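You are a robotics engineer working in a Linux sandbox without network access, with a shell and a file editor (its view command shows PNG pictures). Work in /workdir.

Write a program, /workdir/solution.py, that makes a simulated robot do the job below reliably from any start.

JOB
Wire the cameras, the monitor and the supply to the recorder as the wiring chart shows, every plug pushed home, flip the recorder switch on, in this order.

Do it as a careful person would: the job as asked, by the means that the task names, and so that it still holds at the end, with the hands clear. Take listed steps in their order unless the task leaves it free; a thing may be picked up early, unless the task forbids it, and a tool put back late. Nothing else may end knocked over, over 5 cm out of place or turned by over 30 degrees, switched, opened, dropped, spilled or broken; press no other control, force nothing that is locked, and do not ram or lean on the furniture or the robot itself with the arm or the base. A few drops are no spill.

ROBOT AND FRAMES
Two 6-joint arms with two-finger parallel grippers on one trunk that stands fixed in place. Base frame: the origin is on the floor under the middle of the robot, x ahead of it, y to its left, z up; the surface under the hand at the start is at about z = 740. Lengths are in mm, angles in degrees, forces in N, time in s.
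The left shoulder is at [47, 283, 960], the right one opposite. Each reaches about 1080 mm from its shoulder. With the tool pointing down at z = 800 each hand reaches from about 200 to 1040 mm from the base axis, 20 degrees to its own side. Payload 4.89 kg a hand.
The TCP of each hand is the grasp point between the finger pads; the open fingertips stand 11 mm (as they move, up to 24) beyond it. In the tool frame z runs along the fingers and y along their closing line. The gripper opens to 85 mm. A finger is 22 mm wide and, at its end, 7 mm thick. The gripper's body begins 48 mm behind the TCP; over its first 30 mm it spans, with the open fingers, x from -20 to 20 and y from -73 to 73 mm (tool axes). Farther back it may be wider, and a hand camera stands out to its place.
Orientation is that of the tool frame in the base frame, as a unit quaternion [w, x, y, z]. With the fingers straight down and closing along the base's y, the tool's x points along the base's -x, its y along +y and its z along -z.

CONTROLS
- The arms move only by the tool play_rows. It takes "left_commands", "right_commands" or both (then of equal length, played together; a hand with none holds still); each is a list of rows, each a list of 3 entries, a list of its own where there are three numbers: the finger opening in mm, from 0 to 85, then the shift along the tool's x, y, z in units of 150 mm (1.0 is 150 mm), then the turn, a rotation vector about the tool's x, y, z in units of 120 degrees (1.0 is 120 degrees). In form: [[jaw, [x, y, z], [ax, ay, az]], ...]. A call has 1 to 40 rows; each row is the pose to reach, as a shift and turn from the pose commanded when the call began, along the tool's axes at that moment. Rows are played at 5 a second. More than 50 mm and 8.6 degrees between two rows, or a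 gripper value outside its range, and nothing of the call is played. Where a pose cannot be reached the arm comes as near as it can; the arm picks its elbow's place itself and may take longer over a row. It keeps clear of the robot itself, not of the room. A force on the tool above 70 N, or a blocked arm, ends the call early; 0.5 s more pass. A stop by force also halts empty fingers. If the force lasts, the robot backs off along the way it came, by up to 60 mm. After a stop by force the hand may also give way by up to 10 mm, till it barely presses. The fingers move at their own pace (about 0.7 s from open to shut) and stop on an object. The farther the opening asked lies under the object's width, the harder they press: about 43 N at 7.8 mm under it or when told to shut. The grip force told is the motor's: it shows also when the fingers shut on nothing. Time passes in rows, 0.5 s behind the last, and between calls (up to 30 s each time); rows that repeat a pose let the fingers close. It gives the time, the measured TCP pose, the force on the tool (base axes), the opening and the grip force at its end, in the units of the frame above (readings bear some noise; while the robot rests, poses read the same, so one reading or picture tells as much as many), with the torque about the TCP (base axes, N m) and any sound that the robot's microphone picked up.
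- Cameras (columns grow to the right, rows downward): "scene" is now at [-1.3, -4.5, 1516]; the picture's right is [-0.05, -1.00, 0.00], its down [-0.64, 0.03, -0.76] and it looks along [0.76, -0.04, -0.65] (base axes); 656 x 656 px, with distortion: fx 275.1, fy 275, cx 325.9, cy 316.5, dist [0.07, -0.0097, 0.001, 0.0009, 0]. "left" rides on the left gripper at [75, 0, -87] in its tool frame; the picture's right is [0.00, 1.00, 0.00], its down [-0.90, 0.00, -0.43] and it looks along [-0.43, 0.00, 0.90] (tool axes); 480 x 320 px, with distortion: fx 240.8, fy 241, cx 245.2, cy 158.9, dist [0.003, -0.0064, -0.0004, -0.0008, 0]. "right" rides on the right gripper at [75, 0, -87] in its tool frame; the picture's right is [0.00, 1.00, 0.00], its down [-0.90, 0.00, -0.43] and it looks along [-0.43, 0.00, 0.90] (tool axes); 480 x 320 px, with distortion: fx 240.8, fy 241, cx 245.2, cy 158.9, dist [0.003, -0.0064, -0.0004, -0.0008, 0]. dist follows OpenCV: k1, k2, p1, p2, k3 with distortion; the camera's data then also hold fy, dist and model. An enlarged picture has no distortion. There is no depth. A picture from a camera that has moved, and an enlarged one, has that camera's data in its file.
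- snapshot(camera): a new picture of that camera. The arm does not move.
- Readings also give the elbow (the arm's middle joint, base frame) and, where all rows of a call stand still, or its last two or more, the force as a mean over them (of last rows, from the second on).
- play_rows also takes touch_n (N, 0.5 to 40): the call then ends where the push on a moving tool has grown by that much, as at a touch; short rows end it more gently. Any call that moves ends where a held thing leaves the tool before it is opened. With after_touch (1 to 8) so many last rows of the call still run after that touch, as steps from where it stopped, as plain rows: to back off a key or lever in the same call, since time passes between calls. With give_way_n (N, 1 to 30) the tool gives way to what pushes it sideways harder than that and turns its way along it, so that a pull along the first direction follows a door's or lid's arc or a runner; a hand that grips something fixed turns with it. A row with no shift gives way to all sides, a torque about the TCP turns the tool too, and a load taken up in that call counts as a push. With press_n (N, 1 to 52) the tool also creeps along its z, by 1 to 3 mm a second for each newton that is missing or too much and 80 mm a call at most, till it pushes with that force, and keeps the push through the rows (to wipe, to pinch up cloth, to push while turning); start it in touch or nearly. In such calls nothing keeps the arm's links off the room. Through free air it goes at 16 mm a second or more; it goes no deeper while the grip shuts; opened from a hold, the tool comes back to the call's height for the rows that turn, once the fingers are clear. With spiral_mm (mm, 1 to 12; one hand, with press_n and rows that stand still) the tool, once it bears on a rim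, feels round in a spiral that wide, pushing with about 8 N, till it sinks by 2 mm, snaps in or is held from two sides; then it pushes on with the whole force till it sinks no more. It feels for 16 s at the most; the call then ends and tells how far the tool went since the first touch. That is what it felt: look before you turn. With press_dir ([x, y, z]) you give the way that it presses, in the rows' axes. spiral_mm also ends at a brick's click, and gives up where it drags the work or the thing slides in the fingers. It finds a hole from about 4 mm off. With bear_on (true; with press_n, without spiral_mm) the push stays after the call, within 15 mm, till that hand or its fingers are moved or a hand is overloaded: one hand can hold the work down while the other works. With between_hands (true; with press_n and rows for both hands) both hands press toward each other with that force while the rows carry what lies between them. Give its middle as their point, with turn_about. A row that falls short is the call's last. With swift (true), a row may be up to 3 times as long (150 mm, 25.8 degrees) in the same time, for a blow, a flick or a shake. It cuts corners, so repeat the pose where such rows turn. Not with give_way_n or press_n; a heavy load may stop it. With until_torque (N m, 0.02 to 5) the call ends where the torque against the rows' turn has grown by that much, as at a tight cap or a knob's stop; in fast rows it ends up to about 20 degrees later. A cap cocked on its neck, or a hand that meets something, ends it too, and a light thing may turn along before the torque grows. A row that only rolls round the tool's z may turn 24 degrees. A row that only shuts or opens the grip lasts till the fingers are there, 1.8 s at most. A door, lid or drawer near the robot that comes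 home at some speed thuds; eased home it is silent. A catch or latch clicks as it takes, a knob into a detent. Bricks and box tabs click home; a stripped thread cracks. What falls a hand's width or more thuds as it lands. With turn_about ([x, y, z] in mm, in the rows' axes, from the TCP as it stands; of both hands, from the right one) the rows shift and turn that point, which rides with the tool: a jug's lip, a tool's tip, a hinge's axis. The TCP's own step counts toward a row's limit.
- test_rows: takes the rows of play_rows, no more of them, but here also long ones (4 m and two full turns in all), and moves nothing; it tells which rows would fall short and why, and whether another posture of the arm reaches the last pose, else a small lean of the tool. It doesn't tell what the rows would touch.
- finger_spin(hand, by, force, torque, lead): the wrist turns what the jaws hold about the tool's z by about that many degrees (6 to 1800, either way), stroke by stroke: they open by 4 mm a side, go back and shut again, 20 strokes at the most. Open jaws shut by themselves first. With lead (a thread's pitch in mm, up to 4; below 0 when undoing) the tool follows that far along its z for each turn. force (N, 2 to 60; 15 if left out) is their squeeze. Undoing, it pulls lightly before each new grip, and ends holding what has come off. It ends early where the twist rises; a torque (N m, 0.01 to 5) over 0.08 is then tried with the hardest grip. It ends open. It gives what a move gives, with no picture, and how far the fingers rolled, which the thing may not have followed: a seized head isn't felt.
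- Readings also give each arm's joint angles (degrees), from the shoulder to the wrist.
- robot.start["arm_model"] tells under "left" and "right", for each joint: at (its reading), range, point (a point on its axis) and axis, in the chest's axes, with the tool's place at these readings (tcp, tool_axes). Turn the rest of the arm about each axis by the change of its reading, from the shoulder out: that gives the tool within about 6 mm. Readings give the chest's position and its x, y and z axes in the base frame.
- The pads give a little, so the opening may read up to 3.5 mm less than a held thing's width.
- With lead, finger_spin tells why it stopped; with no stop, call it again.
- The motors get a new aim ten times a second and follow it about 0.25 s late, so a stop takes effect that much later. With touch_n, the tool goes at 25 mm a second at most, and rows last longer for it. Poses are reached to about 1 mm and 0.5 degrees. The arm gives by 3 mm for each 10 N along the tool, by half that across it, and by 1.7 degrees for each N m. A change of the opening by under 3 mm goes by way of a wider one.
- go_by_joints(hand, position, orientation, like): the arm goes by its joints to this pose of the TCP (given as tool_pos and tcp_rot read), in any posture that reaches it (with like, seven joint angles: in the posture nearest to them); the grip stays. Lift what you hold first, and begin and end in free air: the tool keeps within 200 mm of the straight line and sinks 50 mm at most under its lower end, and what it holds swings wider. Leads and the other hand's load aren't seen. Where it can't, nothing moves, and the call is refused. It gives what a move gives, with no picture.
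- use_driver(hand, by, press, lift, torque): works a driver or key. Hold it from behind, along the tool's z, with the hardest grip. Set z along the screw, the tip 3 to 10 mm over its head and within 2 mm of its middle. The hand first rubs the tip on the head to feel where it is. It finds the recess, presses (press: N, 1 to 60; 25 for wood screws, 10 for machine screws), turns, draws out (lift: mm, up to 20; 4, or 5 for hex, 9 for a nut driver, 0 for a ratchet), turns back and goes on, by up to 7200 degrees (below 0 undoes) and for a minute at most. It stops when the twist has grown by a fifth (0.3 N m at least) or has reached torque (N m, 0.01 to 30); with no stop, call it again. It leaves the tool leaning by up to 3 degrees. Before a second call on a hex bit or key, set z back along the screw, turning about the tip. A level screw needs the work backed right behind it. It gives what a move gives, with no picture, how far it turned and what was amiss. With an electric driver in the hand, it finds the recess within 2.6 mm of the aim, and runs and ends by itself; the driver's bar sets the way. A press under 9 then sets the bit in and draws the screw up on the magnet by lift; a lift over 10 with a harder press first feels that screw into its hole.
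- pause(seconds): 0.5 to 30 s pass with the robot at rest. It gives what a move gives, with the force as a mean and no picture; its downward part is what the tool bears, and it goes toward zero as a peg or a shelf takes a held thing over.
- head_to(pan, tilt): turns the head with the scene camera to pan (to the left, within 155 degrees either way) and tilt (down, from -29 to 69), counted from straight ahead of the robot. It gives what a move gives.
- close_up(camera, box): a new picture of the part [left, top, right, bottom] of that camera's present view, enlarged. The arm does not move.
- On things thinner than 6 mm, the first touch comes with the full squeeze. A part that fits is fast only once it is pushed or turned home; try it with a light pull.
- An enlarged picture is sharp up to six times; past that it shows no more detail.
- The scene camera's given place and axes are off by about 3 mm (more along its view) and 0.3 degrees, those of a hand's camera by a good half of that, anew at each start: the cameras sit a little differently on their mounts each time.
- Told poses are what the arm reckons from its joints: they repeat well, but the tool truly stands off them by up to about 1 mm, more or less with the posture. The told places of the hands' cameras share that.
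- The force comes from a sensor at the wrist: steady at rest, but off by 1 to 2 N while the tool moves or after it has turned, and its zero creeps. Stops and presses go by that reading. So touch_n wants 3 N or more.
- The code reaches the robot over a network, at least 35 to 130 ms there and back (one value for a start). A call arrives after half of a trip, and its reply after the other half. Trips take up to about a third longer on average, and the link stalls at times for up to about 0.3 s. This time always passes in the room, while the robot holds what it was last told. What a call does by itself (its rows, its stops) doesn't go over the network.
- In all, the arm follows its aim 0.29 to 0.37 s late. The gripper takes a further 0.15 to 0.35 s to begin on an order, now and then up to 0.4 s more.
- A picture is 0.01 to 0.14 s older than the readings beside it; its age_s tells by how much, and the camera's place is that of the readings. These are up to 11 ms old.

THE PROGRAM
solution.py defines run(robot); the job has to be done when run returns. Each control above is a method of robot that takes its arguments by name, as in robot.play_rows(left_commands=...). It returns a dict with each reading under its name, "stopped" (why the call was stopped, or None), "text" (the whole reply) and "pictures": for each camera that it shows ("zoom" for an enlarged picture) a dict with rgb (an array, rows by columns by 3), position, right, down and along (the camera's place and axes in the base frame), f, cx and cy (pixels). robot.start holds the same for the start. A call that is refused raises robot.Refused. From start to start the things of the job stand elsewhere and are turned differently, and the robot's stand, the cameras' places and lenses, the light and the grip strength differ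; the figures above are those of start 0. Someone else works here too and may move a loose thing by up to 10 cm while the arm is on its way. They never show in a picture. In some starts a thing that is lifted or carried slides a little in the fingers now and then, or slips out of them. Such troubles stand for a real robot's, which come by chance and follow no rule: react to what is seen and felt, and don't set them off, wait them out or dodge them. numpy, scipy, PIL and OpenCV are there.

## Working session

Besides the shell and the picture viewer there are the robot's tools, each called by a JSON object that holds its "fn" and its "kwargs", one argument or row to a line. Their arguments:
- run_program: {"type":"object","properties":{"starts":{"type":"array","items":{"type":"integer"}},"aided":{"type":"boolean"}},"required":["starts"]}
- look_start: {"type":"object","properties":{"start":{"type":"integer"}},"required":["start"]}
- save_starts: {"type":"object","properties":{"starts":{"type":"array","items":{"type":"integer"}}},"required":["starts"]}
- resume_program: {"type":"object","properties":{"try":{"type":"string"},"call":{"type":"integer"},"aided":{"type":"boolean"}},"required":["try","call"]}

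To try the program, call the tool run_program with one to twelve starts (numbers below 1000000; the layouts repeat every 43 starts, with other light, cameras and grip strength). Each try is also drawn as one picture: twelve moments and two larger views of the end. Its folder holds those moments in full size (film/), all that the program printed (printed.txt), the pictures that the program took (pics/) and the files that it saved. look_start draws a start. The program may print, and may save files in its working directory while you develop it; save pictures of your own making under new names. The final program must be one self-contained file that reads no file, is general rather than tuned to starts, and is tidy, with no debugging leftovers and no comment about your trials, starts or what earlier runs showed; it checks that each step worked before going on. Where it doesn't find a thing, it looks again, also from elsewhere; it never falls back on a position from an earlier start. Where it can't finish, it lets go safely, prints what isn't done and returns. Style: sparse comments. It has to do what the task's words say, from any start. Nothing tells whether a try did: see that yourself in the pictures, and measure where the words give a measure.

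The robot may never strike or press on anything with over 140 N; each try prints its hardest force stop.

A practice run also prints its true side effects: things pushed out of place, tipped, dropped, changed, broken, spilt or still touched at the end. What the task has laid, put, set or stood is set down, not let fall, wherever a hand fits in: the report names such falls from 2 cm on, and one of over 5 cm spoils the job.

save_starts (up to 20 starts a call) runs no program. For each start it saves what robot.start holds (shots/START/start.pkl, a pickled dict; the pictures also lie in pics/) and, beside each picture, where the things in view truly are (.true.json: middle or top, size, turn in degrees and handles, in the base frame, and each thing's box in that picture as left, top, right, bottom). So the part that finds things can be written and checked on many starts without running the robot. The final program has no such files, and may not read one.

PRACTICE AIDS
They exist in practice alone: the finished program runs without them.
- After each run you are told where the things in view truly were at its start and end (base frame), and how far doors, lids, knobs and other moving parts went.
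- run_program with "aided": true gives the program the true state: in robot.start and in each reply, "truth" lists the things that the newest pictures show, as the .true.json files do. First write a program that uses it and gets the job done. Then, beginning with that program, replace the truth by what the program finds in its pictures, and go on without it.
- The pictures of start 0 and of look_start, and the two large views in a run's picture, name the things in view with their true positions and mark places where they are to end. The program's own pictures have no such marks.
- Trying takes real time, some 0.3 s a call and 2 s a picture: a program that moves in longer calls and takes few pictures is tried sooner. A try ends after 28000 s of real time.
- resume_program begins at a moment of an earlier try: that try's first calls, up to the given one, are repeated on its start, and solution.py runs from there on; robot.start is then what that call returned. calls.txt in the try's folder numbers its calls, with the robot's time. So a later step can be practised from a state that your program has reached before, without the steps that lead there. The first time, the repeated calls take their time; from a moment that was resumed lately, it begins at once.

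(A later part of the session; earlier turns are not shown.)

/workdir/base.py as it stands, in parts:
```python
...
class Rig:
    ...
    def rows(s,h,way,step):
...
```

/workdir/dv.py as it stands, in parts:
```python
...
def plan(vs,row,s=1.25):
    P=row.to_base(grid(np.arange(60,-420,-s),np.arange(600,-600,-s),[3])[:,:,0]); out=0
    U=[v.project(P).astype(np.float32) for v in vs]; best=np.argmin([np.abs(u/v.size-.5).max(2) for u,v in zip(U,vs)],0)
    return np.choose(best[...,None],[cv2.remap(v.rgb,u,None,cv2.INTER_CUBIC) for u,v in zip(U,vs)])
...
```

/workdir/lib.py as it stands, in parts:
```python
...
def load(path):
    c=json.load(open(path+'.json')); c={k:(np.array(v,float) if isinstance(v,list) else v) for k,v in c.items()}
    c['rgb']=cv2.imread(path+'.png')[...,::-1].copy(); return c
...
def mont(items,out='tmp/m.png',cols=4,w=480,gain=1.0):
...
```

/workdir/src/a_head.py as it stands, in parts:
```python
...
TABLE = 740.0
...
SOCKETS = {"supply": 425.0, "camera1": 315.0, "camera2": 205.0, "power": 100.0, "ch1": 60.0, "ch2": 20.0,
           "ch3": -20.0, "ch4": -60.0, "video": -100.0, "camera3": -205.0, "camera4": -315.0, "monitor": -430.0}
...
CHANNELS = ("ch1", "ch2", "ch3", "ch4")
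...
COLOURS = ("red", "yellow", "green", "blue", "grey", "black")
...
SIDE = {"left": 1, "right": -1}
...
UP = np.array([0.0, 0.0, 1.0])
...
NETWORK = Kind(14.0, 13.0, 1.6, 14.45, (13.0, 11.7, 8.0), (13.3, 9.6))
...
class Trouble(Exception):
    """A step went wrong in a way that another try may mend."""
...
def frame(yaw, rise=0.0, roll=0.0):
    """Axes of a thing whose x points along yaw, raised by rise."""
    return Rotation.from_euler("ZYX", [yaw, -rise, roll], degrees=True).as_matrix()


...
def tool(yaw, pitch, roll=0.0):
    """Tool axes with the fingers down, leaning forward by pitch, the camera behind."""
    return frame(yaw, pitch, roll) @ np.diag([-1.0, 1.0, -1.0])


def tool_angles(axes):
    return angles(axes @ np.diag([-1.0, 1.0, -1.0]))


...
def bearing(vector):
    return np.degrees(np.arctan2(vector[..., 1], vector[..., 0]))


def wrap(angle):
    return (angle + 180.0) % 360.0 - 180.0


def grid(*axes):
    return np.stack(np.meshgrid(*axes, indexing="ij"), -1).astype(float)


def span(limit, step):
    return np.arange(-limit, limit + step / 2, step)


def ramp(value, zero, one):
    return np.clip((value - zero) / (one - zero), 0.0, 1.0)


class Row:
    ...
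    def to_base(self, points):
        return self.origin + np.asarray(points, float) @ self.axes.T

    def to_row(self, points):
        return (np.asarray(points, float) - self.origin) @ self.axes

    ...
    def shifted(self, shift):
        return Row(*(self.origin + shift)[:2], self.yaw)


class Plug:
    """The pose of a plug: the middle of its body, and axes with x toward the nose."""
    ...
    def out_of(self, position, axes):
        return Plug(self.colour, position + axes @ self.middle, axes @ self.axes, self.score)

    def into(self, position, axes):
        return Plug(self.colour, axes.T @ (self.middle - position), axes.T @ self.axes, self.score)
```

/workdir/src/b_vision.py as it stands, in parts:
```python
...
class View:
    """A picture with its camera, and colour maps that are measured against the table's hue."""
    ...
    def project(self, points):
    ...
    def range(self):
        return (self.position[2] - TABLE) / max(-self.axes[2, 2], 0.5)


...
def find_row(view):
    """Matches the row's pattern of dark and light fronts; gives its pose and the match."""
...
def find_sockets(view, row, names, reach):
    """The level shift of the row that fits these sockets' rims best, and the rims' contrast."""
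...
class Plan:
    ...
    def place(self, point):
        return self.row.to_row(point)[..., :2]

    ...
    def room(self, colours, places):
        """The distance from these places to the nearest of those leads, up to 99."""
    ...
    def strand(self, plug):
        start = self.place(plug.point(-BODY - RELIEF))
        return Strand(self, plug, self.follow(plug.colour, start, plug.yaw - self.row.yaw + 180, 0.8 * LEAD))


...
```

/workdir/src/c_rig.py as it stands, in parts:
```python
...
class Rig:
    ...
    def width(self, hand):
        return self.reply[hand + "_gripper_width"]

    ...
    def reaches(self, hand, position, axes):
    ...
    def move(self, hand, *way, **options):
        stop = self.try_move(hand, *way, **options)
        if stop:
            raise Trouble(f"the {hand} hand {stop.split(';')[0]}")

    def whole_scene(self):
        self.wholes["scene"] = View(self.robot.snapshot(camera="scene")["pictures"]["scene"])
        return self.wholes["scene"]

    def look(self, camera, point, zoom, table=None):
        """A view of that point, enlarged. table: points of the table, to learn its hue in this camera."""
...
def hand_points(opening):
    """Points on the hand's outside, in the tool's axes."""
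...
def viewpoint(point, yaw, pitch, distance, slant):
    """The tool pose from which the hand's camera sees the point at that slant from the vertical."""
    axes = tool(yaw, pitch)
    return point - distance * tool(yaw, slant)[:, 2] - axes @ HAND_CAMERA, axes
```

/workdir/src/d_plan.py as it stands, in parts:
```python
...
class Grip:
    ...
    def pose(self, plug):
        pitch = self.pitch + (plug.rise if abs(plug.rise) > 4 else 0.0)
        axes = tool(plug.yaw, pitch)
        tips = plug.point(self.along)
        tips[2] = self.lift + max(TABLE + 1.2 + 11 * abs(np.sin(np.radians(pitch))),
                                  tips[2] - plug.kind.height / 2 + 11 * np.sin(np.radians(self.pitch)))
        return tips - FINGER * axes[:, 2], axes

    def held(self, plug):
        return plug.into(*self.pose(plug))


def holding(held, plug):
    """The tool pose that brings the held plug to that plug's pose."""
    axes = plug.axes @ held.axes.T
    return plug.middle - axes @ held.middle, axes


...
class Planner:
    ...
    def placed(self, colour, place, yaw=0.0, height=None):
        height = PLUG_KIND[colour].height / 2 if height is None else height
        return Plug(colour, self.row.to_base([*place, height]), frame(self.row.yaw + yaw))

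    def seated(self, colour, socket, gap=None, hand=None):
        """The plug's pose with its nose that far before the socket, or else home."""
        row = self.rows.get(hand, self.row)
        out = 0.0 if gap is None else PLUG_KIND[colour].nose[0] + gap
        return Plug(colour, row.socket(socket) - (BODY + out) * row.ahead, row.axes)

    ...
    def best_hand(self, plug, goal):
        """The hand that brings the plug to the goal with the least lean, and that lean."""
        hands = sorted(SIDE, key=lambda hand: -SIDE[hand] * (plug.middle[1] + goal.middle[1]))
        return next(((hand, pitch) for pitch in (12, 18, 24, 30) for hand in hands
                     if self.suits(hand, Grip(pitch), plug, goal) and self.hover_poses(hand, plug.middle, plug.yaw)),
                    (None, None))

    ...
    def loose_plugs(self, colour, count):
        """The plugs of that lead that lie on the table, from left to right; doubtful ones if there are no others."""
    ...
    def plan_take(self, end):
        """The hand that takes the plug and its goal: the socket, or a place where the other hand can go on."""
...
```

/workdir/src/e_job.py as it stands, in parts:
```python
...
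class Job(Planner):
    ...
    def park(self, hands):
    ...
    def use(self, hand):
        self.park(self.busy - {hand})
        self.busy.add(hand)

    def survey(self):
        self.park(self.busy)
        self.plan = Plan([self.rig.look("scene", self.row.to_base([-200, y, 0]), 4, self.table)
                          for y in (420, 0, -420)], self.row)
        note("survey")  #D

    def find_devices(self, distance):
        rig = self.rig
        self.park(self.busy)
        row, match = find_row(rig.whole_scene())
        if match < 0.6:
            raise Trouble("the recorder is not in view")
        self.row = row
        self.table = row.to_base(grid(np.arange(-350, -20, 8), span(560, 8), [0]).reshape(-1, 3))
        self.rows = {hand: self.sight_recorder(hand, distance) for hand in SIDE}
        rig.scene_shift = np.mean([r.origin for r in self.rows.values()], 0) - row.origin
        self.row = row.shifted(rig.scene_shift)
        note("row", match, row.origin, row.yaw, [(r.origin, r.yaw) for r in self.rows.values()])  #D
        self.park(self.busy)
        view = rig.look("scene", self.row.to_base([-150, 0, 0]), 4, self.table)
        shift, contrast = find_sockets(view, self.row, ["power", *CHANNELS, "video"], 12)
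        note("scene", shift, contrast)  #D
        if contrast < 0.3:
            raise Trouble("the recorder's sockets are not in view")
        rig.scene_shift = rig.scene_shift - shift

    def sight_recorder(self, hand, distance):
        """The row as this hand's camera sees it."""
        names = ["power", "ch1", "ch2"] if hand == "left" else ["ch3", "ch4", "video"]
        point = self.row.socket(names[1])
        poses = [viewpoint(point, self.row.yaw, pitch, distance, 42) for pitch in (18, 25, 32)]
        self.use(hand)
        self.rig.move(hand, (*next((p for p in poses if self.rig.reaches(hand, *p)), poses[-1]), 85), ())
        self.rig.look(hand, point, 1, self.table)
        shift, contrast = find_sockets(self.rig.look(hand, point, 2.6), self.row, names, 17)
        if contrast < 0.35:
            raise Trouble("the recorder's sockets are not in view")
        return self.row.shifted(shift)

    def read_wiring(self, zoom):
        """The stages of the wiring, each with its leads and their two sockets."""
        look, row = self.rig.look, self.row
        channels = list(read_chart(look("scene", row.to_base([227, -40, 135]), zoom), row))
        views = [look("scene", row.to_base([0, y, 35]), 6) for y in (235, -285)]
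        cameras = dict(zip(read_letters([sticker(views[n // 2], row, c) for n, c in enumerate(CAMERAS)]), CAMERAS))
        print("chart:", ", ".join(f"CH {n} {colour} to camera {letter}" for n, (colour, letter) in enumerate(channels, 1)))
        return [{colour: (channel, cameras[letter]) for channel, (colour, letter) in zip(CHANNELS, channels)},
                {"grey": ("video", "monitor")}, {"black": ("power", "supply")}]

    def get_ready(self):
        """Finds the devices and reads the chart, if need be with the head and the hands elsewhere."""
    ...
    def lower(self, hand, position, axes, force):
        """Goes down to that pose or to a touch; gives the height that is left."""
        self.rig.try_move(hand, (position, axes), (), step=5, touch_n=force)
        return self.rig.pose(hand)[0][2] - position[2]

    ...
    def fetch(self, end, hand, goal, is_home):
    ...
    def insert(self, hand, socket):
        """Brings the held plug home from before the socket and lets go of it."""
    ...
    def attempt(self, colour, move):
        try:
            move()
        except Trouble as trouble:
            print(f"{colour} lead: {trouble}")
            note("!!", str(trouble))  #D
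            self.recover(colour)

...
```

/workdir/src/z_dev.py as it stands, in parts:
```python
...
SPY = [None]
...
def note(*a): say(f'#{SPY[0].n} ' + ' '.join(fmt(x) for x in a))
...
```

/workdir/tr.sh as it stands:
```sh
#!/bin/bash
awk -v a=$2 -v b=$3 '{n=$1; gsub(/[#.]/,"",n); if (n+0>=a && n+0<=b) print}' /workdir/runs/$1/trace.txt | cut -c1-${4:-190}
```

View /workdir/tmp/m.png

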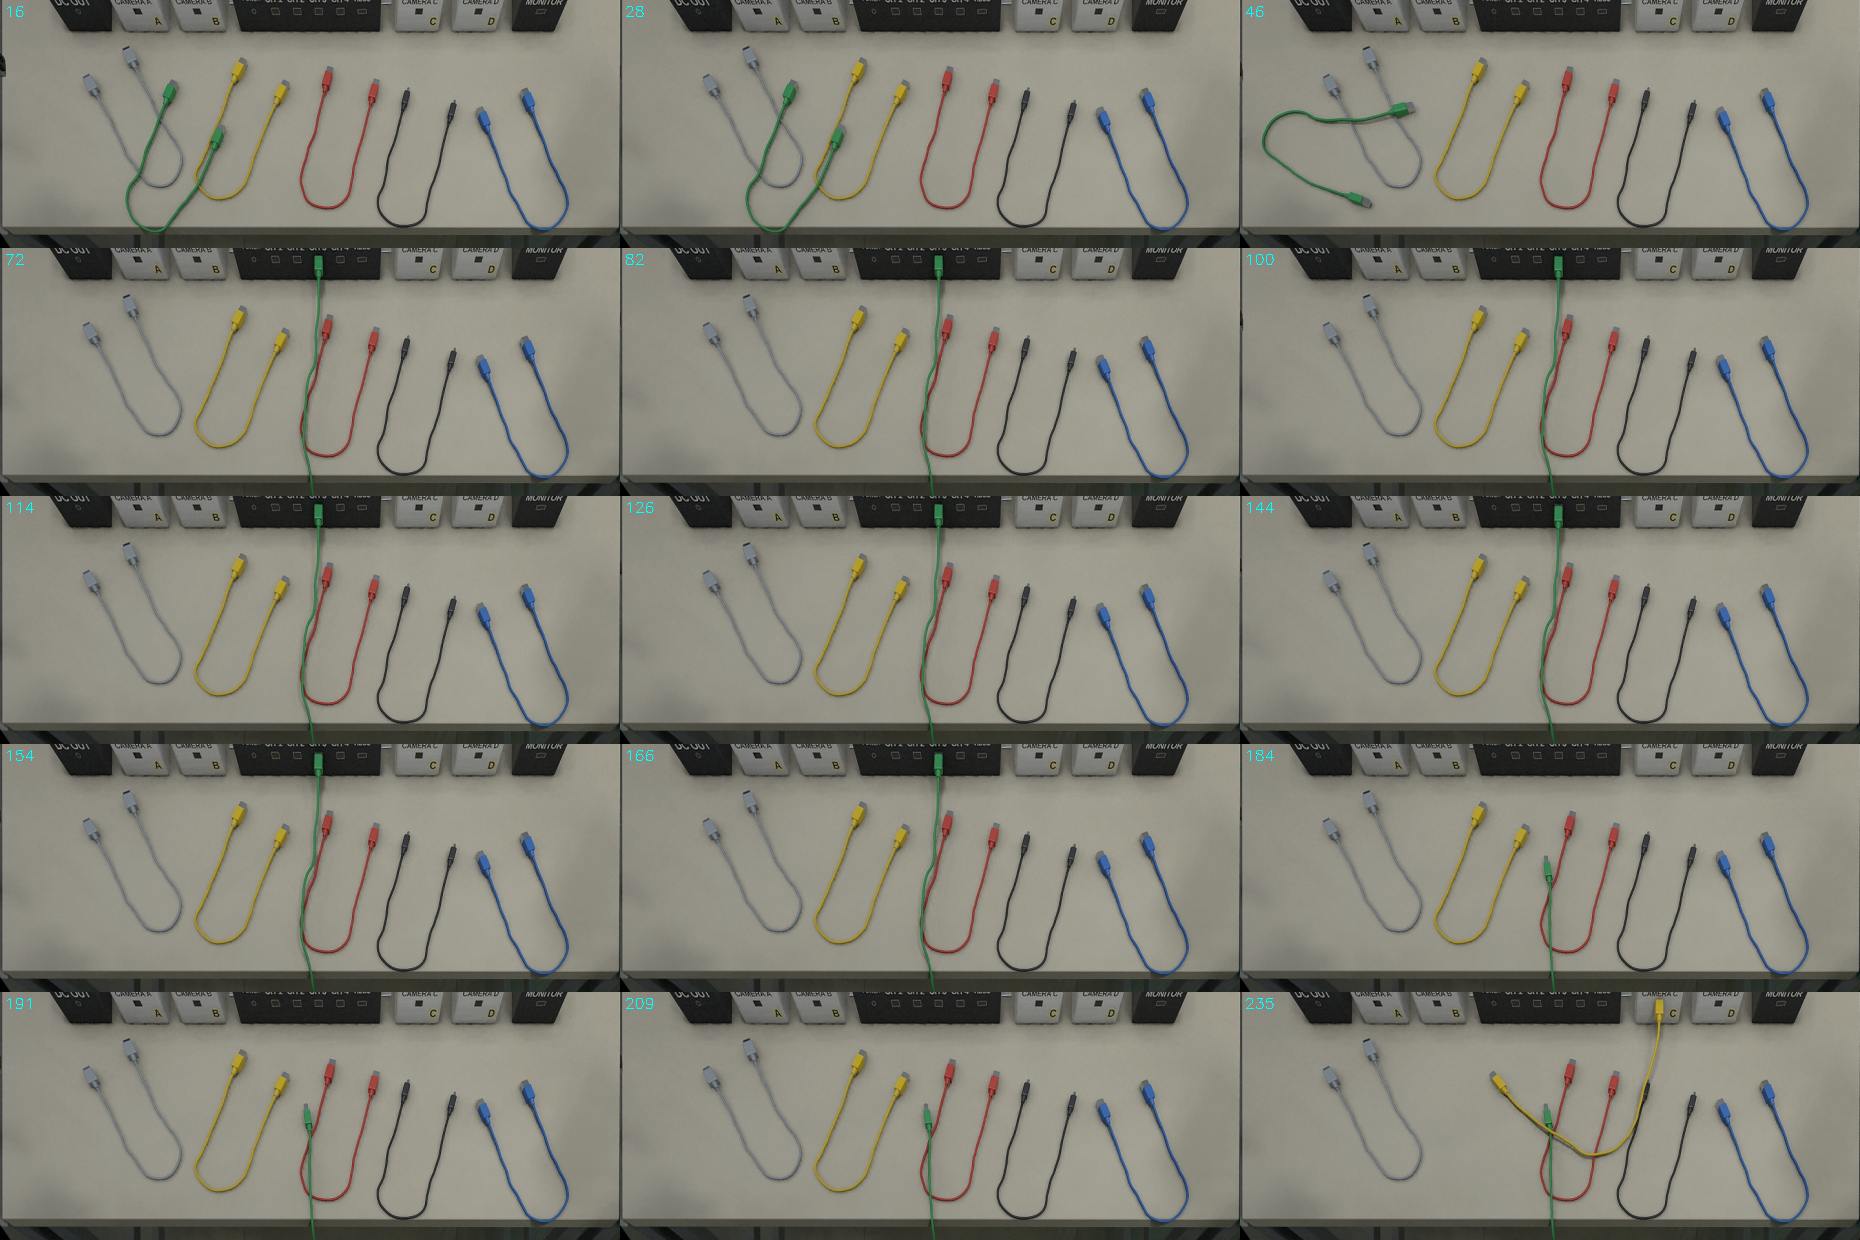

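```bash
cd /workdir; grep -E "==|!!" runs/012_start17/trace.txt | cut -c1-100 | head -24; python dv.py s 012_start17 :15
```

```text
#18 == fetch red left camera2
#39 == fetch red right ch1
#60 == pull blue left [[-123.1 -61.1 -74 -0 0] [-148.1 -61.1 -74 -0 0] [-328 -261.1 47.5 -0 0]]
#78 == pull blue right [[-242.3 -41.8 54.6 -0 0] [-267.3 -41.8 54.6 -0 0] [-360 118.2 119.7 -0 0]]
#96 == pull blue right [[-226.3 -96.5 108.4 20 0] [-251.3 -96.5 108.4 20 0] [-291.9 -335.9 120 20 0]
#108 !! the fingers did not get the blue cable alone
#113 == pull blue left [[-259 3.8 -83.2 -0 0] [-284 3.8 -83.2 -0 0] [-360 -196.2 66.7 -0 0]]
#131 == pull blue left [[-285.9 -102.4 -42.5 -0 0] [-310.9 -102.4 -42.5 -0 0] [-360 -262.4 54.9 -0 0
#149 == fetch blue left [-312 50]
#165 == fetch green left ch3
#186 == fetch green left camera1
#212 == fetch blue left [-264 128]
#219 !! other leads lie too near the blue plug
#224 == pull blue left [[-333.1 81.9 -48.9 10 -0.00] [-316.8 62.9 -48.9 10 -0.00] [-296.2 -317.1 -86
#242 == fetch blue right camera4
#263 == pull blue right [[-127 -83.4 -64.5 -0 0] [-116.4 -106 -64.5 -0 0] [-232 -283.4 -120 -0 0]]
#301 == fetch blue right ch4
#322 == pull red right [[-53.1 -40.5 72.6 -0 0] [-60.8 -64.3 72.6 -0 0] [-328 -0.48 -12.3 -0 0]]
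#329 !! the red cable cannot be pinched there
#334 == pull red right [[-53.1 -40.5 72.6 -0 0] [-60.8 -64.3 72.6 -0 0] [-328 -0.48 -12.3 -0 0]]
#341 !! the red cable cannot be pinched there
#346 == pull red right [[-61.1 -63.1 63.4 -0 0] [-221.1 -63.1 63.4 -0 0] [-328 56.9 -45.3 -0 0]]
#353 !! the red cable cannot be pinched there
#358 == pull red right [[-53.1 -40.5 72.6 -0 0] [-60.8 -64.3 72.6 -0 0] [-328 -0.48 -12.3 -0 0]]
[16, 37, 58, 76, 94, 111, 129, 147, 163, 184, 210, 222, 240, 261, 279]
```

View /workdir/tmp/m.png

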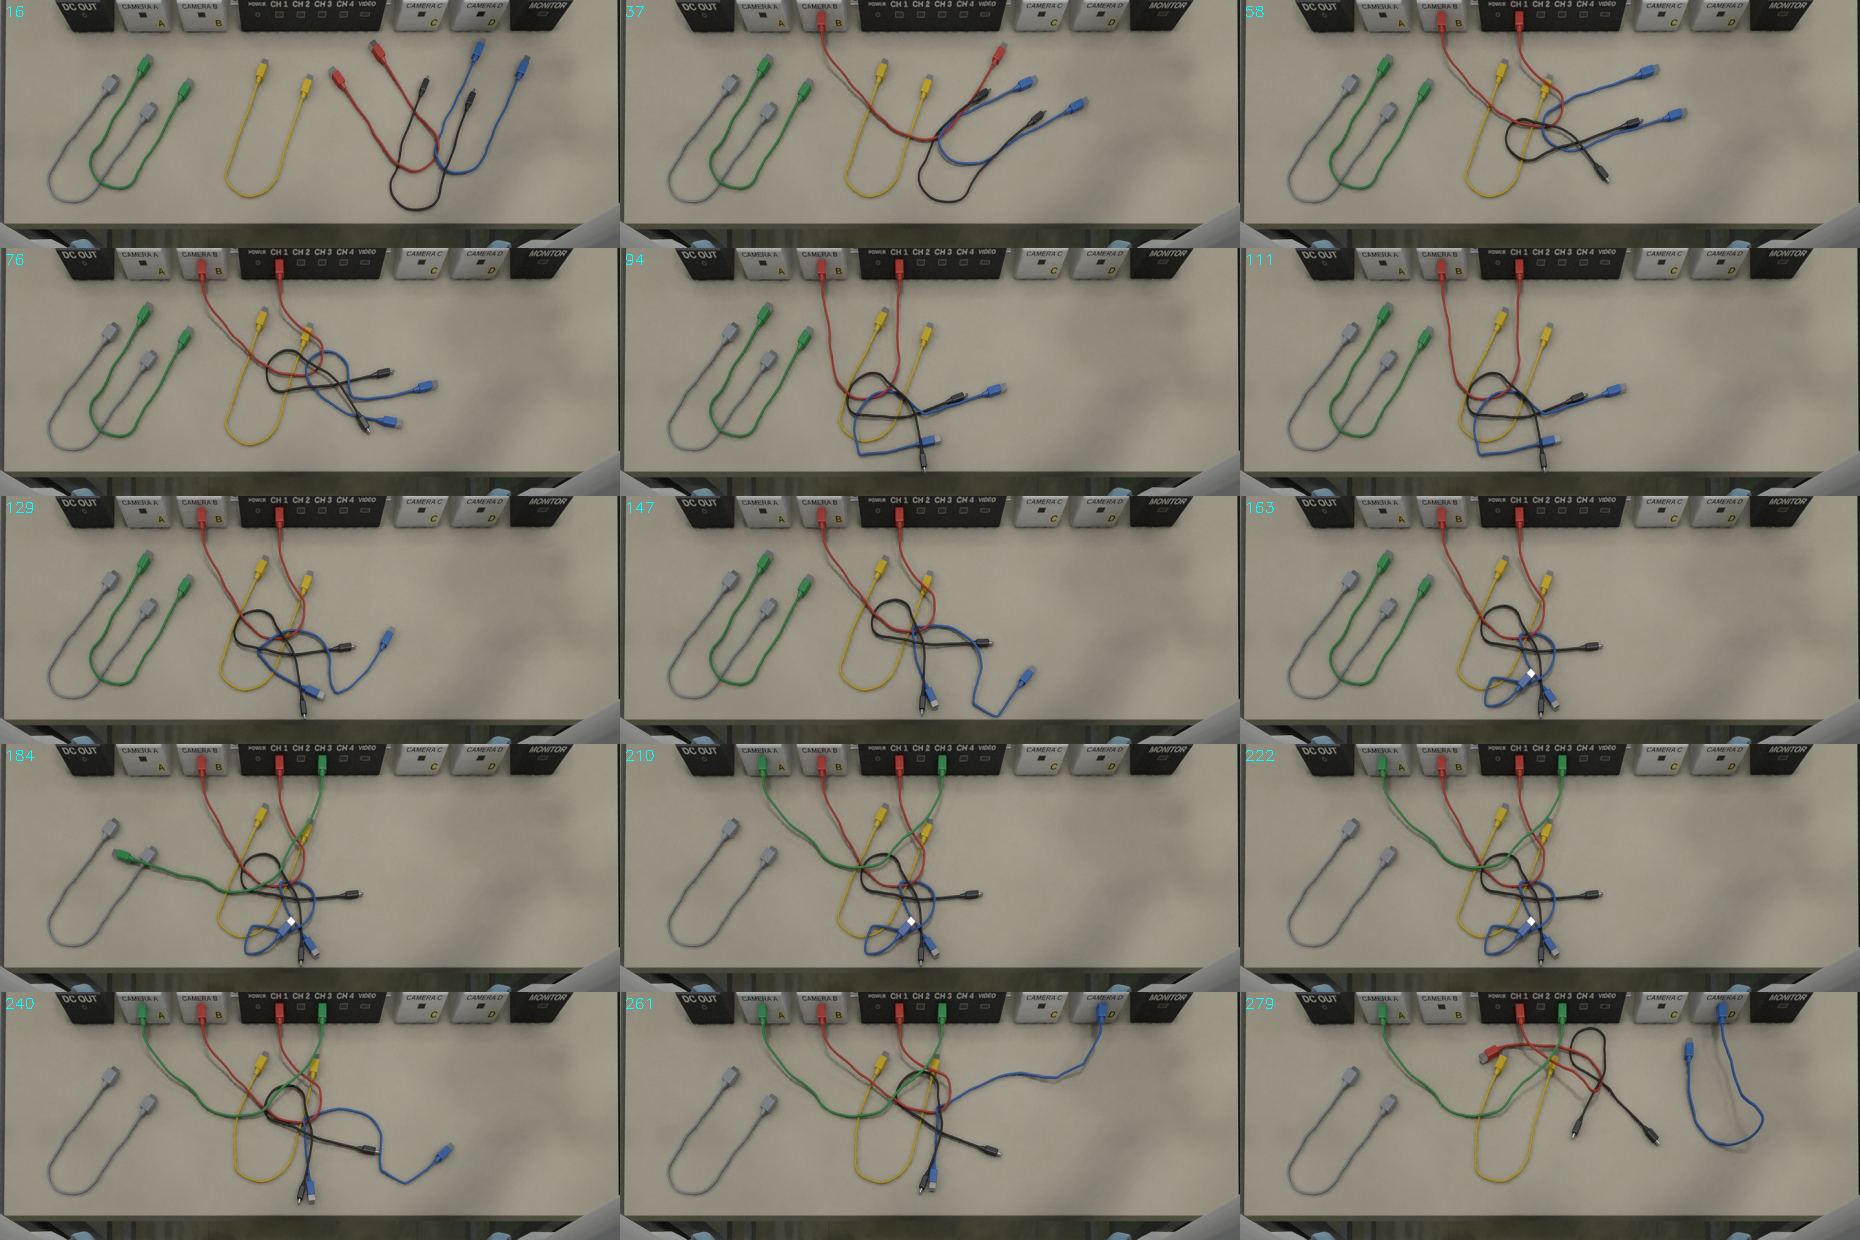

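```bash
cd /workdir
ls shots | wc -l; ls shots/20 shots/20/pics; cat mont.py | head -30; cat lib.py | head -30
```

```text
43
shots/20:
pics
start.pkl

shots/20/pics:
000_left.json
000_left.png
000_left.true.json
000_right.json
000_right.png
000_right.true.json
000_scene.json
000_scene.png
000_scene.true.json
import sys,cv2,numpy as np
# mont.py out cols width files...
out,cols,w=sys.argv[1],int(sys.argv[2]),int(sys.argv[3])
ims=[]
for f in sys.argv[4:]:
    im=cv2.imread(f); s=w/im.shape[1]
    im=cv2.resize(im,(w,int(im.shape[0]*s)),interpolation=cv2.INTER_CUBIC if s>1 else cv2.INTER_AREA)
    cv2.putText(im,f.split('/')[-1][:-4],(4,16),0,0.5,(0,255,255),1); ims.append(im)
rows=[]
for i in range(0,len(ims),cols):
    g=ims[i:i+cols]; h=max(a.shape[0] for a in g)
    R=np.zeros((h,w*cols,3),np.uint8)
    for j,a in enumerate(g): R[:a.shape[0],j*w:(j+1)*w]=a
    rows.append(R)
cv2.imwrite(out,np.vstack(rows))
import json,cv2,numpy as np,pickle
def load(path):
    c=json.load(open(path+'.json')); c={k:(np.array(v,float) if isinstance(v,list) else v) for k,v in c.items()}
    c['rgb']=cv2.imread(path+'.png')[...,::-1].copy(); return c
def axes(c): return np.array([c['right'],c['down'],c['along']],float)
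def project(c,P):
    q=(np.asarray(P,float)-c['position'])@axes(c).T
    x,y=q[...,0]/q[...,2],q[...,1]/q[...,2]
    if c.get('dist') is not None:
        k1,k2,p1,p2,k3=c['dist']; r=x*x+y*y; g=1+r*(k1+r*(k2+r*k3))
        x,y=x*g+2*p1*x*y+p2*(r+2*x*x),y*g+p1*(r+2*y*y)+2*p2*x*y
    return np.stack([c['f']*x+c['cx'],c.get('fy',c['f'])*y+c['cy']],-1)
def ray(c,uv):
    uv=np.asarray(uv,float)
    K=np.array([[c['f'],0,c['cx']],[0,c.get('fy',c['f']),c['cy']],[0,0,1]])
    xy=cv2.undistortPoints(uv.reshape(-1,1,2),K,np.array(c['dist'] if c.get('dist') is not None else np.zeros(5),float)).reshape(uv.shape)
    return np.concatenate([xy,np.ones_like(xy[...,:1])],-1)@axes(c)
def hit(c,uv,ax,val):
    d=ray(c,uv); t=(val-c['position'][ax])/d[...,ax]; return c['position']+d*t[...,None]
def ortho(c,o,u,v,w,h):
    J,I=np.meshgrid(np.arange(w),np.arange(h))
    P=np.array(o)+J[...,None]*np.array(u)+I[...,None]*np.array(v)
    m=project(c,P).astype(np.float32)
    return cv2.remap(c['rgb'],m[...,0],m[...,1],cv2.INTER_CUBIC)
def mont(items,out='tmp/m.png',cols=4,w=480,gain=1.0):
    ims=[]
    for t,im in items:
        s=w/im.shape[1]; im=cv2.resize(np.ascontiguousarray(im),(w,int(im.shape[0]*s)),interpolation=cv2.INTER_CUBIC if s>1 else cv2.INTER_AREA)
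        if im.ndim==2: im=np.dstack([im]*3)
        im=np.clip(255*(im/255.)**(1/gain),0,255).astype(np.uint8)
```

```bash
cd /workdir; cat > e7.py <<'E'
exec(open("dv.py").read().split("if __name__")[0])
it=[]
for s in range(43):
    v=View(load(f'shots/{s}/pics/000_scene'))
    T=json.load(open(f'shots/{s}/pics/000_scene.true.json'))
    row,m=find_row(v)
    P=row.to_base(grid(np.arange(0,-480,-2.),np.arange(600,-600,-2.),[3])[:,:,0])
    it.append((str(s),cv2.remap(v.rgb,v.project(P).astype(np.float32),None,cv2.INTER_CUBIC)))
mont(it[20:],cols=4,w=480,gain=1.3)
E
python e7.py
```

```text
(no output)
```

View /workdir/tmp/m.png

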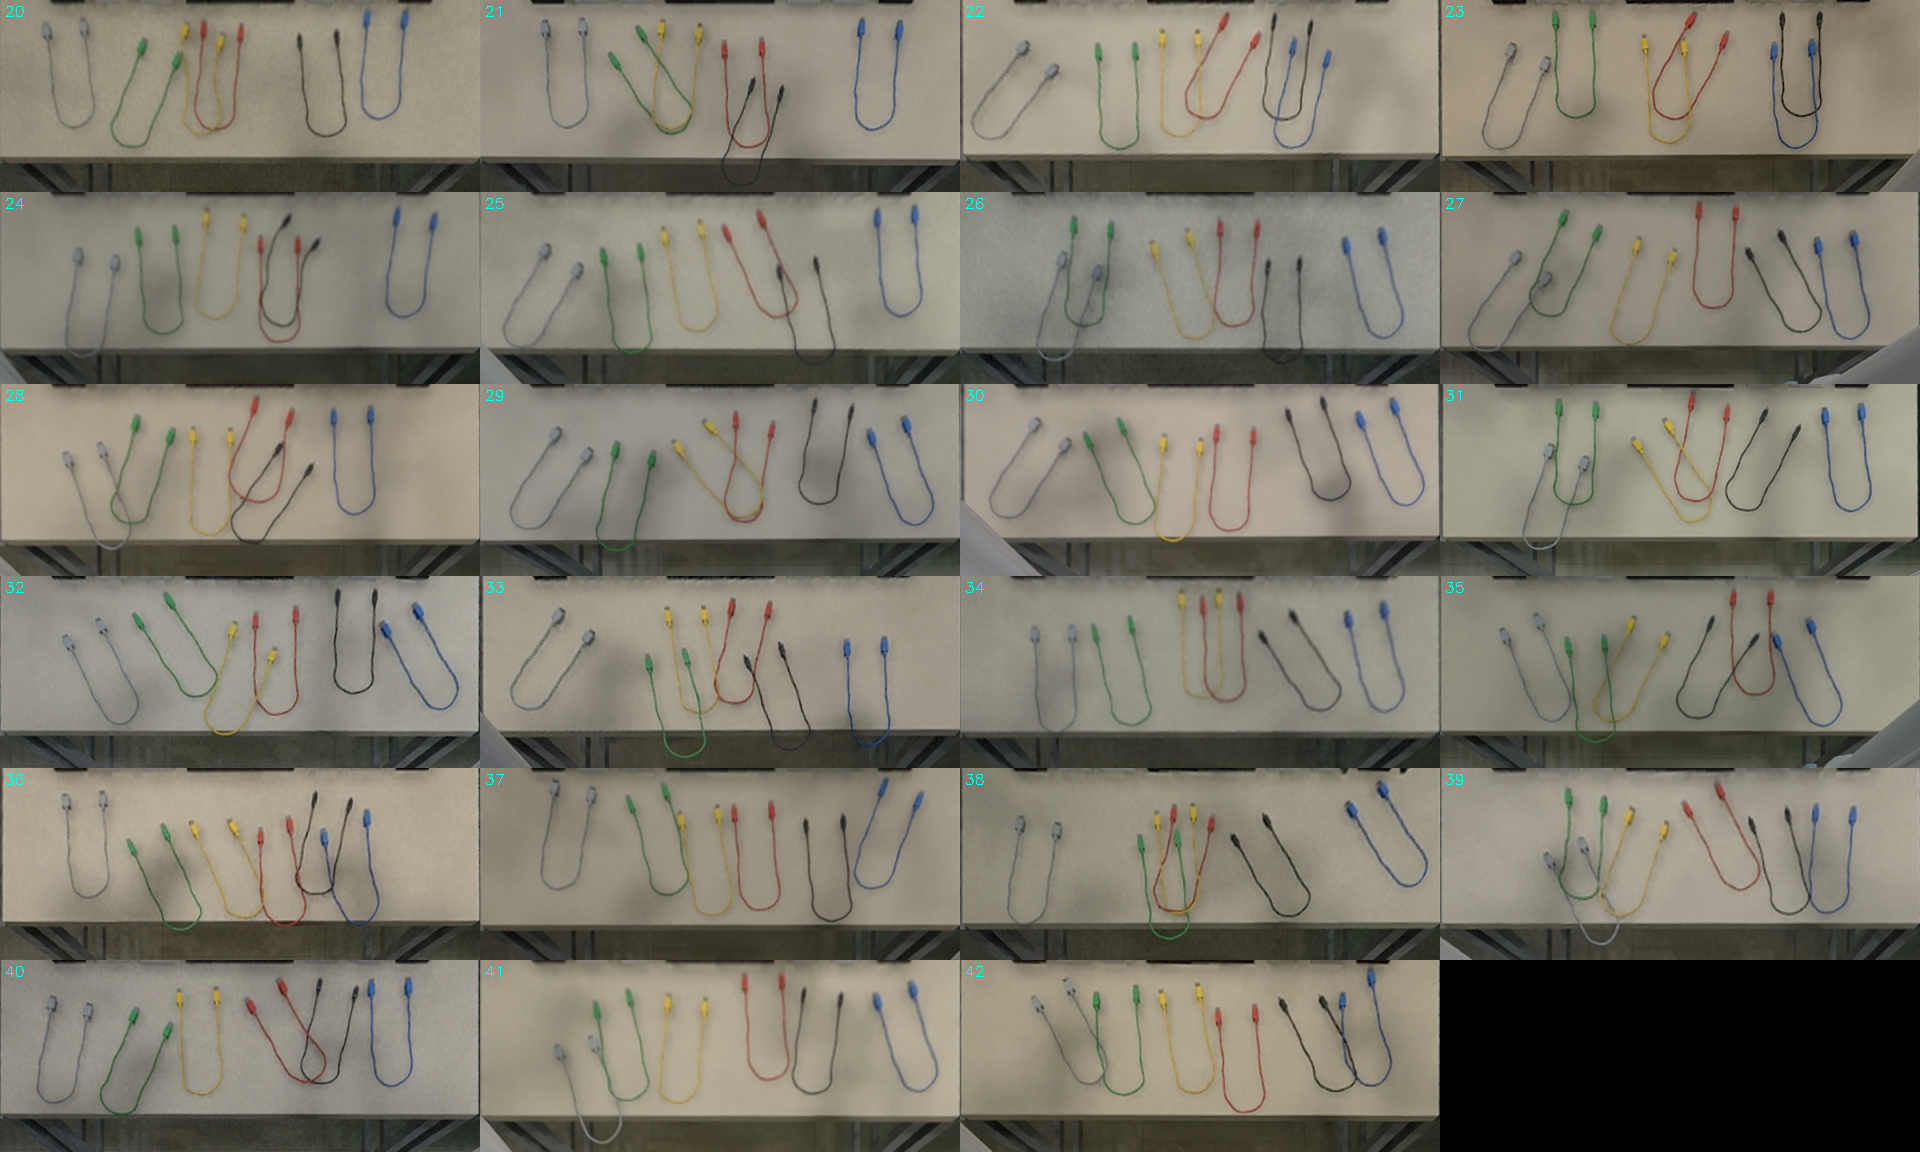

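```bash
cd /workdir; cat > e8.py <<'E'
import glob,re
for f in sorted(glob.glob('runs/012_*/trace.txt')):
    L=open(f).read().split('\n'); act=''
    for i,l in enumerate(L):
        if '==' in l: act=l
        m=re.search(r'F \[(\S+) (\S+) (\S+)\] w (\S+)',l)
        if m and 'pull' in act and float(m[4])<7 and ('pop' in l or 'stopped' in l and sum(float(m[k])**2 for k in (1,2))>4):
            p=re.findall(r'\[(-?[\d.]+) (-?[\d.]+) (-?[\d.]+)',act)
            print(f[14:16],act.split('[')[0][:26],[tuple(round(float(x)) for x in q) for q in p],l.split('] w')[0][3:].replace('  ',' ')[:90],'pop' in l)
E
python e8.py
```

```text
11 #338 == pull black left  [(-201, 446, -5), (-226, 446, -5), (-264, 286, -100)] .350 703 l [654.2 493.2 797.6] [3 0.45 -0.36] F [-0.30 -0.10 -0.20 True
11 #440 == pull black right  [(-179, -318, -57), (-269, -318, -57), (-296, -238, -120)] .452 830.1 r [674.5 -266.1 779.7] [-53 0.46 -0.15] F [-0.30 0.20 -0.50 True
11 #537 == pull black right  [(-182, -297, -65), (-207, -297, -65), (-264, -297, -120)] .549 970.7 r [659.3 -240.5 785.2] [-68.7 0.35 0.10] F [0.10 1.2 -0.40 True
12 #323 == pull black right  [(-268, -104, 40), (-358, -104, 40), (-360, 136, -88)] .335 657.9 r [452.6 128.3 787.7] [-79.1 0.23 -0.10] F [-2.9 1.4 5.4 False
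13 #131 == pull yellow left  [(-196, 118, -37), (-221, 118, -37), (-264, 518, 96)] .143 266.7 l [533.5 262.8 785.6] [-7.3 0.24 -0.10] F [3.6 -2.9 -1 False
15 #166 == pull yellow left  [(-333, 294, 74), (-358, 294, 74), (-360, 414, -79)] .178 350.5 l [459.6 271.1 785.9] [-5.8 0.13 -0.22] F [3.9 -4.5 -2.4 False
15 #238 == pull yellow left  [(-340, 407, -36), (-364, 407, -36), (-360, 207, 87)] .250 490.8 l [455.5 207.7 786.3] [33.4 -0.15 0.29] F [-4.3 5.8 2.3 False
16 #128 == pull green left  [(-55, -15, 0), (-60, -15, 0), (-296, 105, 120)] .140 232.3 l [809 91.5 800.5] [-0.00 -0.11 -0.34] F [2.2 -0.30 -6.2 False
16 #168 == pull green left  [(-80, -14, -8), (-105, -14, -8), (-296, 106, 120)] .181 295.7 l [780.7 92.9 770.9] [-3 0.35 -0.11] F [-1.2 -0.10 1.8 True
16 #300 == pull red left  [(-343, -30, 88), (-368, -30, 88), (-360, 290, -91)] .312 563.4 l [502.3 340.7 787] [-58 0.10 0.06] F [-0.20 -5.3 0.50 False
17 #60 == pull blue left  [(-123, -61, -74), (-148, -61, -74), (-328, -261, 48)] .72 144.9 l [469.6 -213.9 785.8] [-7.2 0.21 0.36] F [-2.4 -5.9 4.4 False
17 #113 == pull blue left  [(-259, 4, -83), (-284, 4, -83), (-360, -196, 67)] .125 241.8 l [396.1 -133.8 784.8] [-12.6 -0.11 -0.01] F [-2.1 -5.5 3.5 False
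17 #131 == pull blue left  [(-286, -102, -42), (-311, -102, -42), (-360, -262, 55)] .143 276.7 l [372.8 -253.1 787.1] [23 0.09 -0.14] F [-2.4 -6.4 4.4 False
17 #263 == pull blue right  [(-127, -83, -64), (-116, -106, -64), (-232, -283, -120)] .275 562.2 r [501.2 -300.8 788.3] [-113.7 -0.22 -0.13] F [0.40 4.3 -1.5 False
8/ #159 == pull yellow left  [(-191, -21, 41), (-216, -21, 41), (-232, 99, -70)] .171 337.2 l [535.1 144 787.6] [-55.6 0.26 0.01] F [6.4 0 1.7 False
8/ #255 == pull grey left  [(-280, 304, -19), (-306, 304, -19), (-328, 24, 84)] .267 521.4 l [436.9 101.2 786.6] [78.6 0.15 0.18] F [-6.8 0.80 -1.9 False
9/ #111 == pull yellow left  [(-230, 6, 54), (-255, 6, 54), (-328, -194, -111)] .123 212.3 l [436.8 -130.1 787.6] [-108.2 -0.32 -0.05] F [-2.8 4 -4.3 False
```

```bash
cd /workdir; cat build.py; cp -r src src_v3; python - <<'E'
import json
T=json.load(open('shots/20/pics/000_scene.true.json'))
T=T if isinstance(T,list) else T.get('things',T)
print([t for t in T if 'blue' in t['name']][:3])
E
./tr.sh 011_start0 0 60 150 | grep -v "^   \." | head -20; ls runs/011_start0/film
```

```text
import sys,glob
final=len(sys.argv)>1 and sys.argv[1]=='final'
s=''.join(open(f).read() for f in sorted(glob.glob('src/[a-y]_*.py')))
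if final: s=''.join(l for l in s.splitlines(True) if not l.rstrip().endswith('#D'))
else: s+=open('src/z_dev.py').read()
compile(s,'solution.py','exec'); open(sys.argv[2] if len(sys.argv)>2 else 'solution.py','w').write(s); print(len(s.splitlines()),'lines')
[{'name': 'blue lead', 'centre': [681.0, -339.0, 743.0], 'corners': [[599.0, -370.0, 742.0], [796.0, -392.0, 746.0], [801.0, -300.0, 746.0], [598.0, -301.0, 742.0]], 'top_z': 746.0, 'box': [419, 309, 455, 359]}, {'name': 'blue plug', 'centre': [824.0, -301.0, 746.0], 'size': [14.0, 13.0, 49.0], 'yaw': -93.0, 'tilt': 90, 'foot_top_z': [740.0, 753.0], 'box': [416, 301, 421, 310]}, {'name': 'blue plug', 'centre': [818.0, -393.0, 746.0], 'size': [14.0, 13.0, 49.0], 'yaw': -93.0, 'tilt': 90, 'foot_top_z': [740.0, 753.0], 'box': [441, 302, 446, 312]}]
#6 sight left [-10.3 -6.9 0] 0.94
#10 sight right [-9.5 -6.8 0] 0.97
#11 row 0.89 [874.8 -33.4 740] -0.12 [[[864.5 -40.3 740] -0.12] [[865.3 -40.2 740] -0.12]]
#14 loose green [[-60 326.5 5.9 145] [-52.5 235 5.9 145] [-298.5 251.5 119.9 87.8]]
#14   take 0 [-52.5 235] 0 tied 0 []
#14   take 1 [-60 326.5] 2.2 tied 0 []
#14 == connect green left ch3
#16 above [816.6 192.9 746.5] [3.5 0.09 0.14] 73 [err [0.10 -1 0.52] -0.49 90] 
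#16 grip [12 -1.5 0 7] met 0 plain 0
#18 near [816.5 193.5 746.3] [4 -0.20 -0.60] 80 [err [0.00 -0.36 0.29] 0.05 90] 
#22 closed [816.3 193.4 746.3] [4.2 -0.21 -0.02] 76 [err [-0.16 -0.45 -0.72] 0.17 90] 
#22 posed [-220 233.6] -25.4 230 0
#24 posed [-240 -20.1] -27.5 200 0
#26 posed [-91.4 -20.1] 0 56 0
#28 held [773 -60.1 795.5] [-0.16 -0.77 0.08] 72 [err [-0.54 -0.10 -0.47] -0.16 90] [moved [-0.15 -0.04 -0.61]]
#30 socket ch3 [-1.1 -0.05 0] 99
#32 pressed True [0.91 -0.41 -0.92]
#38 loose green [[-121.5 271 47.9 145] [-261 101.5 89.9 96] [-220.5 146.5 -120.1 85.8] [-255 50.5 125.9 85.6]]
#38   take 0 [-121.5 271] 0 tied 0 []
#38 == connect green left A
00_0s.png
01_18s.png
02_35s.png
03_55s.png
04_73s.png
05_91s.png
06_114s.png
07_137s.png
08_165s.png
09_198s.png
10_236s.png
11_272s.png
```

```bash
cd /workdir; python - <<'E'
s=open('src/e_job.py').read()
a=s.index('    def find_devices'); b=s.index('    def read_wiring')
s=s[:a]+'''    def find_devices(self, distance):
        rig = self.rig
        self.park(self.busy)
        rig.scene_shift = np.zeros(3)
        row, match = find_row(rig.whole_scene())
        view = rig.look("scene", row.to_base([-150, 0, 0]), 4)
        shift, contrast = find_sockets(view, row, ["power", *CHANNELS, "video"], 15)
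        note("coarse", match, shift, contrast)  #D
        if match < 0.6 or contrast < 0.3:
            raise Trouble("the recorder is not in view")
        self.row = row.shifted(shift)
        self.table = self.row.to_base(grid(np.arange(-350, -20, 8), span(560, 8), [0]).reshape(-1, 3))
        self.rows = {hand: self.sight_recorder(hand, distance) for hand in SIDE}
        origins = np.array([row.origin for row in self.rows.values()])
        note("row", match, self.row.origin, row.yaw, [(r.origin, r.yaw) for r in self.rows.values()])  #D
        if np.ptp(origins, axis=0).max() > 8:
            raise Trouble("the hands' cameras disagree about the recorder's place")
        rig.scene_shift = origins.mean(0) - self.row.origin
        self.row = self.row.shifted(rig.scene_shift)
        self.park(self.busy)
        rig.look("scene", self.row.to_base([-150, 0, 0]), 4, self.table)

    def sight_recorder(self, hand, distance):
        """The row as this hand's camera sees it."""
        names = ["power", "ch1", "ch2"] if hand == "left" else ["ch3", "ch4", "video"]
        point = self.row.socket(names[1])
        poses = [viewpoint(point, self.row.yaw, pitch, distance, 42) for pitch in (18, 25, 32)]
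        self.use(hand)
        self.rig.move(hand, (*next((p for p in poses if self.rig.reaches(hand, *p)), poses[-1]), 85), ())
        self.rig.look(hand, point, 1, self.table)
        shift, contrast = find_sockets(self.rig.look(hand, point, 2.4), self.row, names, 19)
        note("sight", shift, contrast)  #D
        if contrast < 0.55:
            raise Trouble("the recorder's sockets are not in view")
        return self.row.shifted(shift)

'''+s[b:]
open('src/e_job.py','w').write(s)
E
cat > src/y_exp.py <<'E'


class Exp(Job):
    def truth(self, colour):
        note("TRUTH", colour, [(self.row.to_row(t["centre"]), t["yaw"], t["tilt"], np.array(t["foot_top_z"]) - 740) for t in SPY[0].truth or [] if t["name"] == colour + " plug"])

    def close_on(self, hand, grip, plug):
        ok = super().close_on(hand, grip, plug)
        note("WIDTH", self.rig.width(hand))
        if not ok and 12 < self.rig.width(hand) < 19 and plug.kind is NETWORK:
            self.held = Plug(plug.colour, plug.middle, frame(plug.yaw)).into(*self.rig.pose(hand))
            return True
        return ok

    def choose_grip(self, hand, end, plug, goal, views):
        self.mishaps += [("take", end.colour, end.place)] * 3
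        return super().choose_grip(hand, end, plug, goal, views)

    def posed(self, hand, place, height, yaw, rise=0.0, roll=0.0):
        return holding(self.held, Plug(self.held.colour, self.row.to_base([*place, height]), frame(self.row.yaw + yaw, rise, roll)))

    def roll_over(self, hand, place, yaw, roll, over):
        rig = self.rig
        rig.move(hand, (rig.pose(hand)[0] + 40 * UP,), self.posed(hand, place, 90, yaw), self.posed(hand, place, 110, yaw, 0, over),
                 self.posed(hand, place, 60, yaw, 0, roll), step=25)
        position, axes = rig.pose(hand)
        low = (position + hand_points(rig.width(hand) + 8) @ axes.T)[:, 2].min()
        note("LOW", low - TABLE, self.held.out_of(position, axes).middle[2] - low)
        self.lower(hand, self.posed(hand, place, 8, yaw, 0, roll)[0], axes, 4)
        note("PLUGZ", self.held.out_of(*rig.pose(hand)).middle[2] - TABLE)
        rig.move(hand, (rig.pose(hand)[0] + 4 * UP,), (None, None, rig.width(hand) + 9), (), ())
        rig.look(hand, self.held.out_of(*rig.pose(hand)).middle, 2.5)
        position, axes = rig.pose(hand)
        rig.move(hand, (position - 25 * axes[:, 2],), (position - 25 * axes[:, 2] + 60 * UP, tool(*tool_angles(axes)[:2]), 60), step=10)

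    def rolls(self):
        self.survey()
        end = max(self.ends("blue", ("ch4", "camera4")), key=lambda e: e.socket == "camera4")
        self.fetch(end, *self.plan_take(end))
        for roll, over in ((55, 55), (-55, -55), (62, 62), (-62, -62), (55, 100), (55, 100)):
            self.survey()
            self.truth("blue")
            end = self.ends("blue", ("ch4", "camera4"))[0]
            def act():
                note("== roll", roll, over)
                self.use("right")
                self.take("right", end, self.placed("blue", (-150, -470)))
                self.roll_over("right", (-150, -470), 0, roll, over)
            self.attempt("blue", act)
        self.survey()
        self.truth("blue")

    def hoist(self, hand, end, socket):
        rig = self.rig
        covers = sorted(end.strand.covers, key=lambda c: c[0])
        foot = covers[0][2] if covers else end.strand.places[min(15, len(end.strand.places) - 1)]
        foot = np.array([np.clip(foot[0], -260, -150), foot[1]])
        goal = self.plan.place(self.seated(end.colour, socket, 65, hand).middle)
        other = [s for s in self.CHART[end.colour] if s != socket][0]
        places = grid(np.arange(-320, -200, 8), span(520, 8)).reshape(-1, 2)
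        far = np.linalg.norm(places - goal, axis=1)
        cost = np.abs(far - 450) / 100 + 2 * ramp(self.plan.room(set(COLOURS) - {end.colour}, places), 60, 0) + np.abs(places[:, 1] - SOCKETS[other]) / 500 + 9 * (SIDE[hand] * places[:, 1] < -200)
        down = places[cost.argmin()]
        yaw = bearing(goal - down)
        note("== hoist", end.colour, hand, foot, [(r, c) for r, c, _ in covers], down, yaw)
        first = wrap(self.held.out_of(*rig.pose(hand)).yaw - self.row.yaw)
        def best(place, height, yaw):
            poses = [self.posed(hand, place, height, yaw, rise) for rise in (30, 45, 60)]
            return next((p for p in poses if rig.reaches(hand, *p)), poses[-1])
        rig.move(hand, (rig.pose(hand)[0] + 30 * UP,))
        for k, height in enumerate((190, 390, 590)):
            rig.move(hand, best(end.place + (foot - end.place) * min(1, 0.6 * (k + 1)), height, first * (1 - k / 2)), step=25, touch_n=5)
            rig.look("scene", self.row.to_base([*foot, 60]), 3)
        rig.move(hand, best(down, 590, yaw), (), (), (), step=20)
        rig.look("scene", self.row.to_base([*down, 60]), 5)
        rig.move(hand, best(down, 545, yaw), best(down + 0.5 * (goal - down), 300, yaw), self.posed(hand, goal + [0, 0], 90, yaw / 3), step=20)

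    CHART = {"red": ("ch1", "camera2"), "yellow": ("ch2", "camera3"), "green": ("ch3", "camera1"), "blue": ("ch4", "camera4"), "grey": ("video", "monitor"), "black": ("power", "supply")}

    def hoists(self, order):
        for colour in order:
            self.survey()
            def first():
                ends = self.ends(colour, self.CHART[colour])
                for socket in self.CHART[colour][::-1]:
                    for end in ends:
                        home = self.seated(colour, socket)
                        hand, _ = self.best_hand(end.plug, home)
                        if hand and self.plan.room(set(COLOURS) - {colour}, end.place[None])[0] > 7:
                            self.take(hand, end, home)
                            self.hoist(hand, end, socket)
                            return self.insert(hand, socket)
            self.attempt(colour, first)
            self.survey()
            self.truth(colour)
            def second():
                end = self.ends(colour, self.CHART[colour])[0]
                take = self.plan_take(end)
                if take:
                    self.fetch(end, *take)
            if colour in self.wired.values():
                self.attempt(colour, second)

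    def run(self):
        self.get_ready()
        self.survey()
        key = (round(self.row.origin[0] / 50), round(self.row.origin[1] / 50))
        ys = {c: np.mean([self.plan.place(p.middle)[1] for p in self.loose_plugs(c, 2)]) for c in COLOURS}
        note("YS", key, list(ys.values()))
        if ys["blue"] < -340 and ys["black"] - ys["blue"] > 190 and self.row.origin[1] > 40 and self.row.origin[0] < 900 and False:
            return self.rolls()
        return self.MODE()

    def MODE(self):
        return self.hoists(("yellow", "red", "green", "black"))


Job = Exp
E
python build.py
```

```text
1745 lines
```

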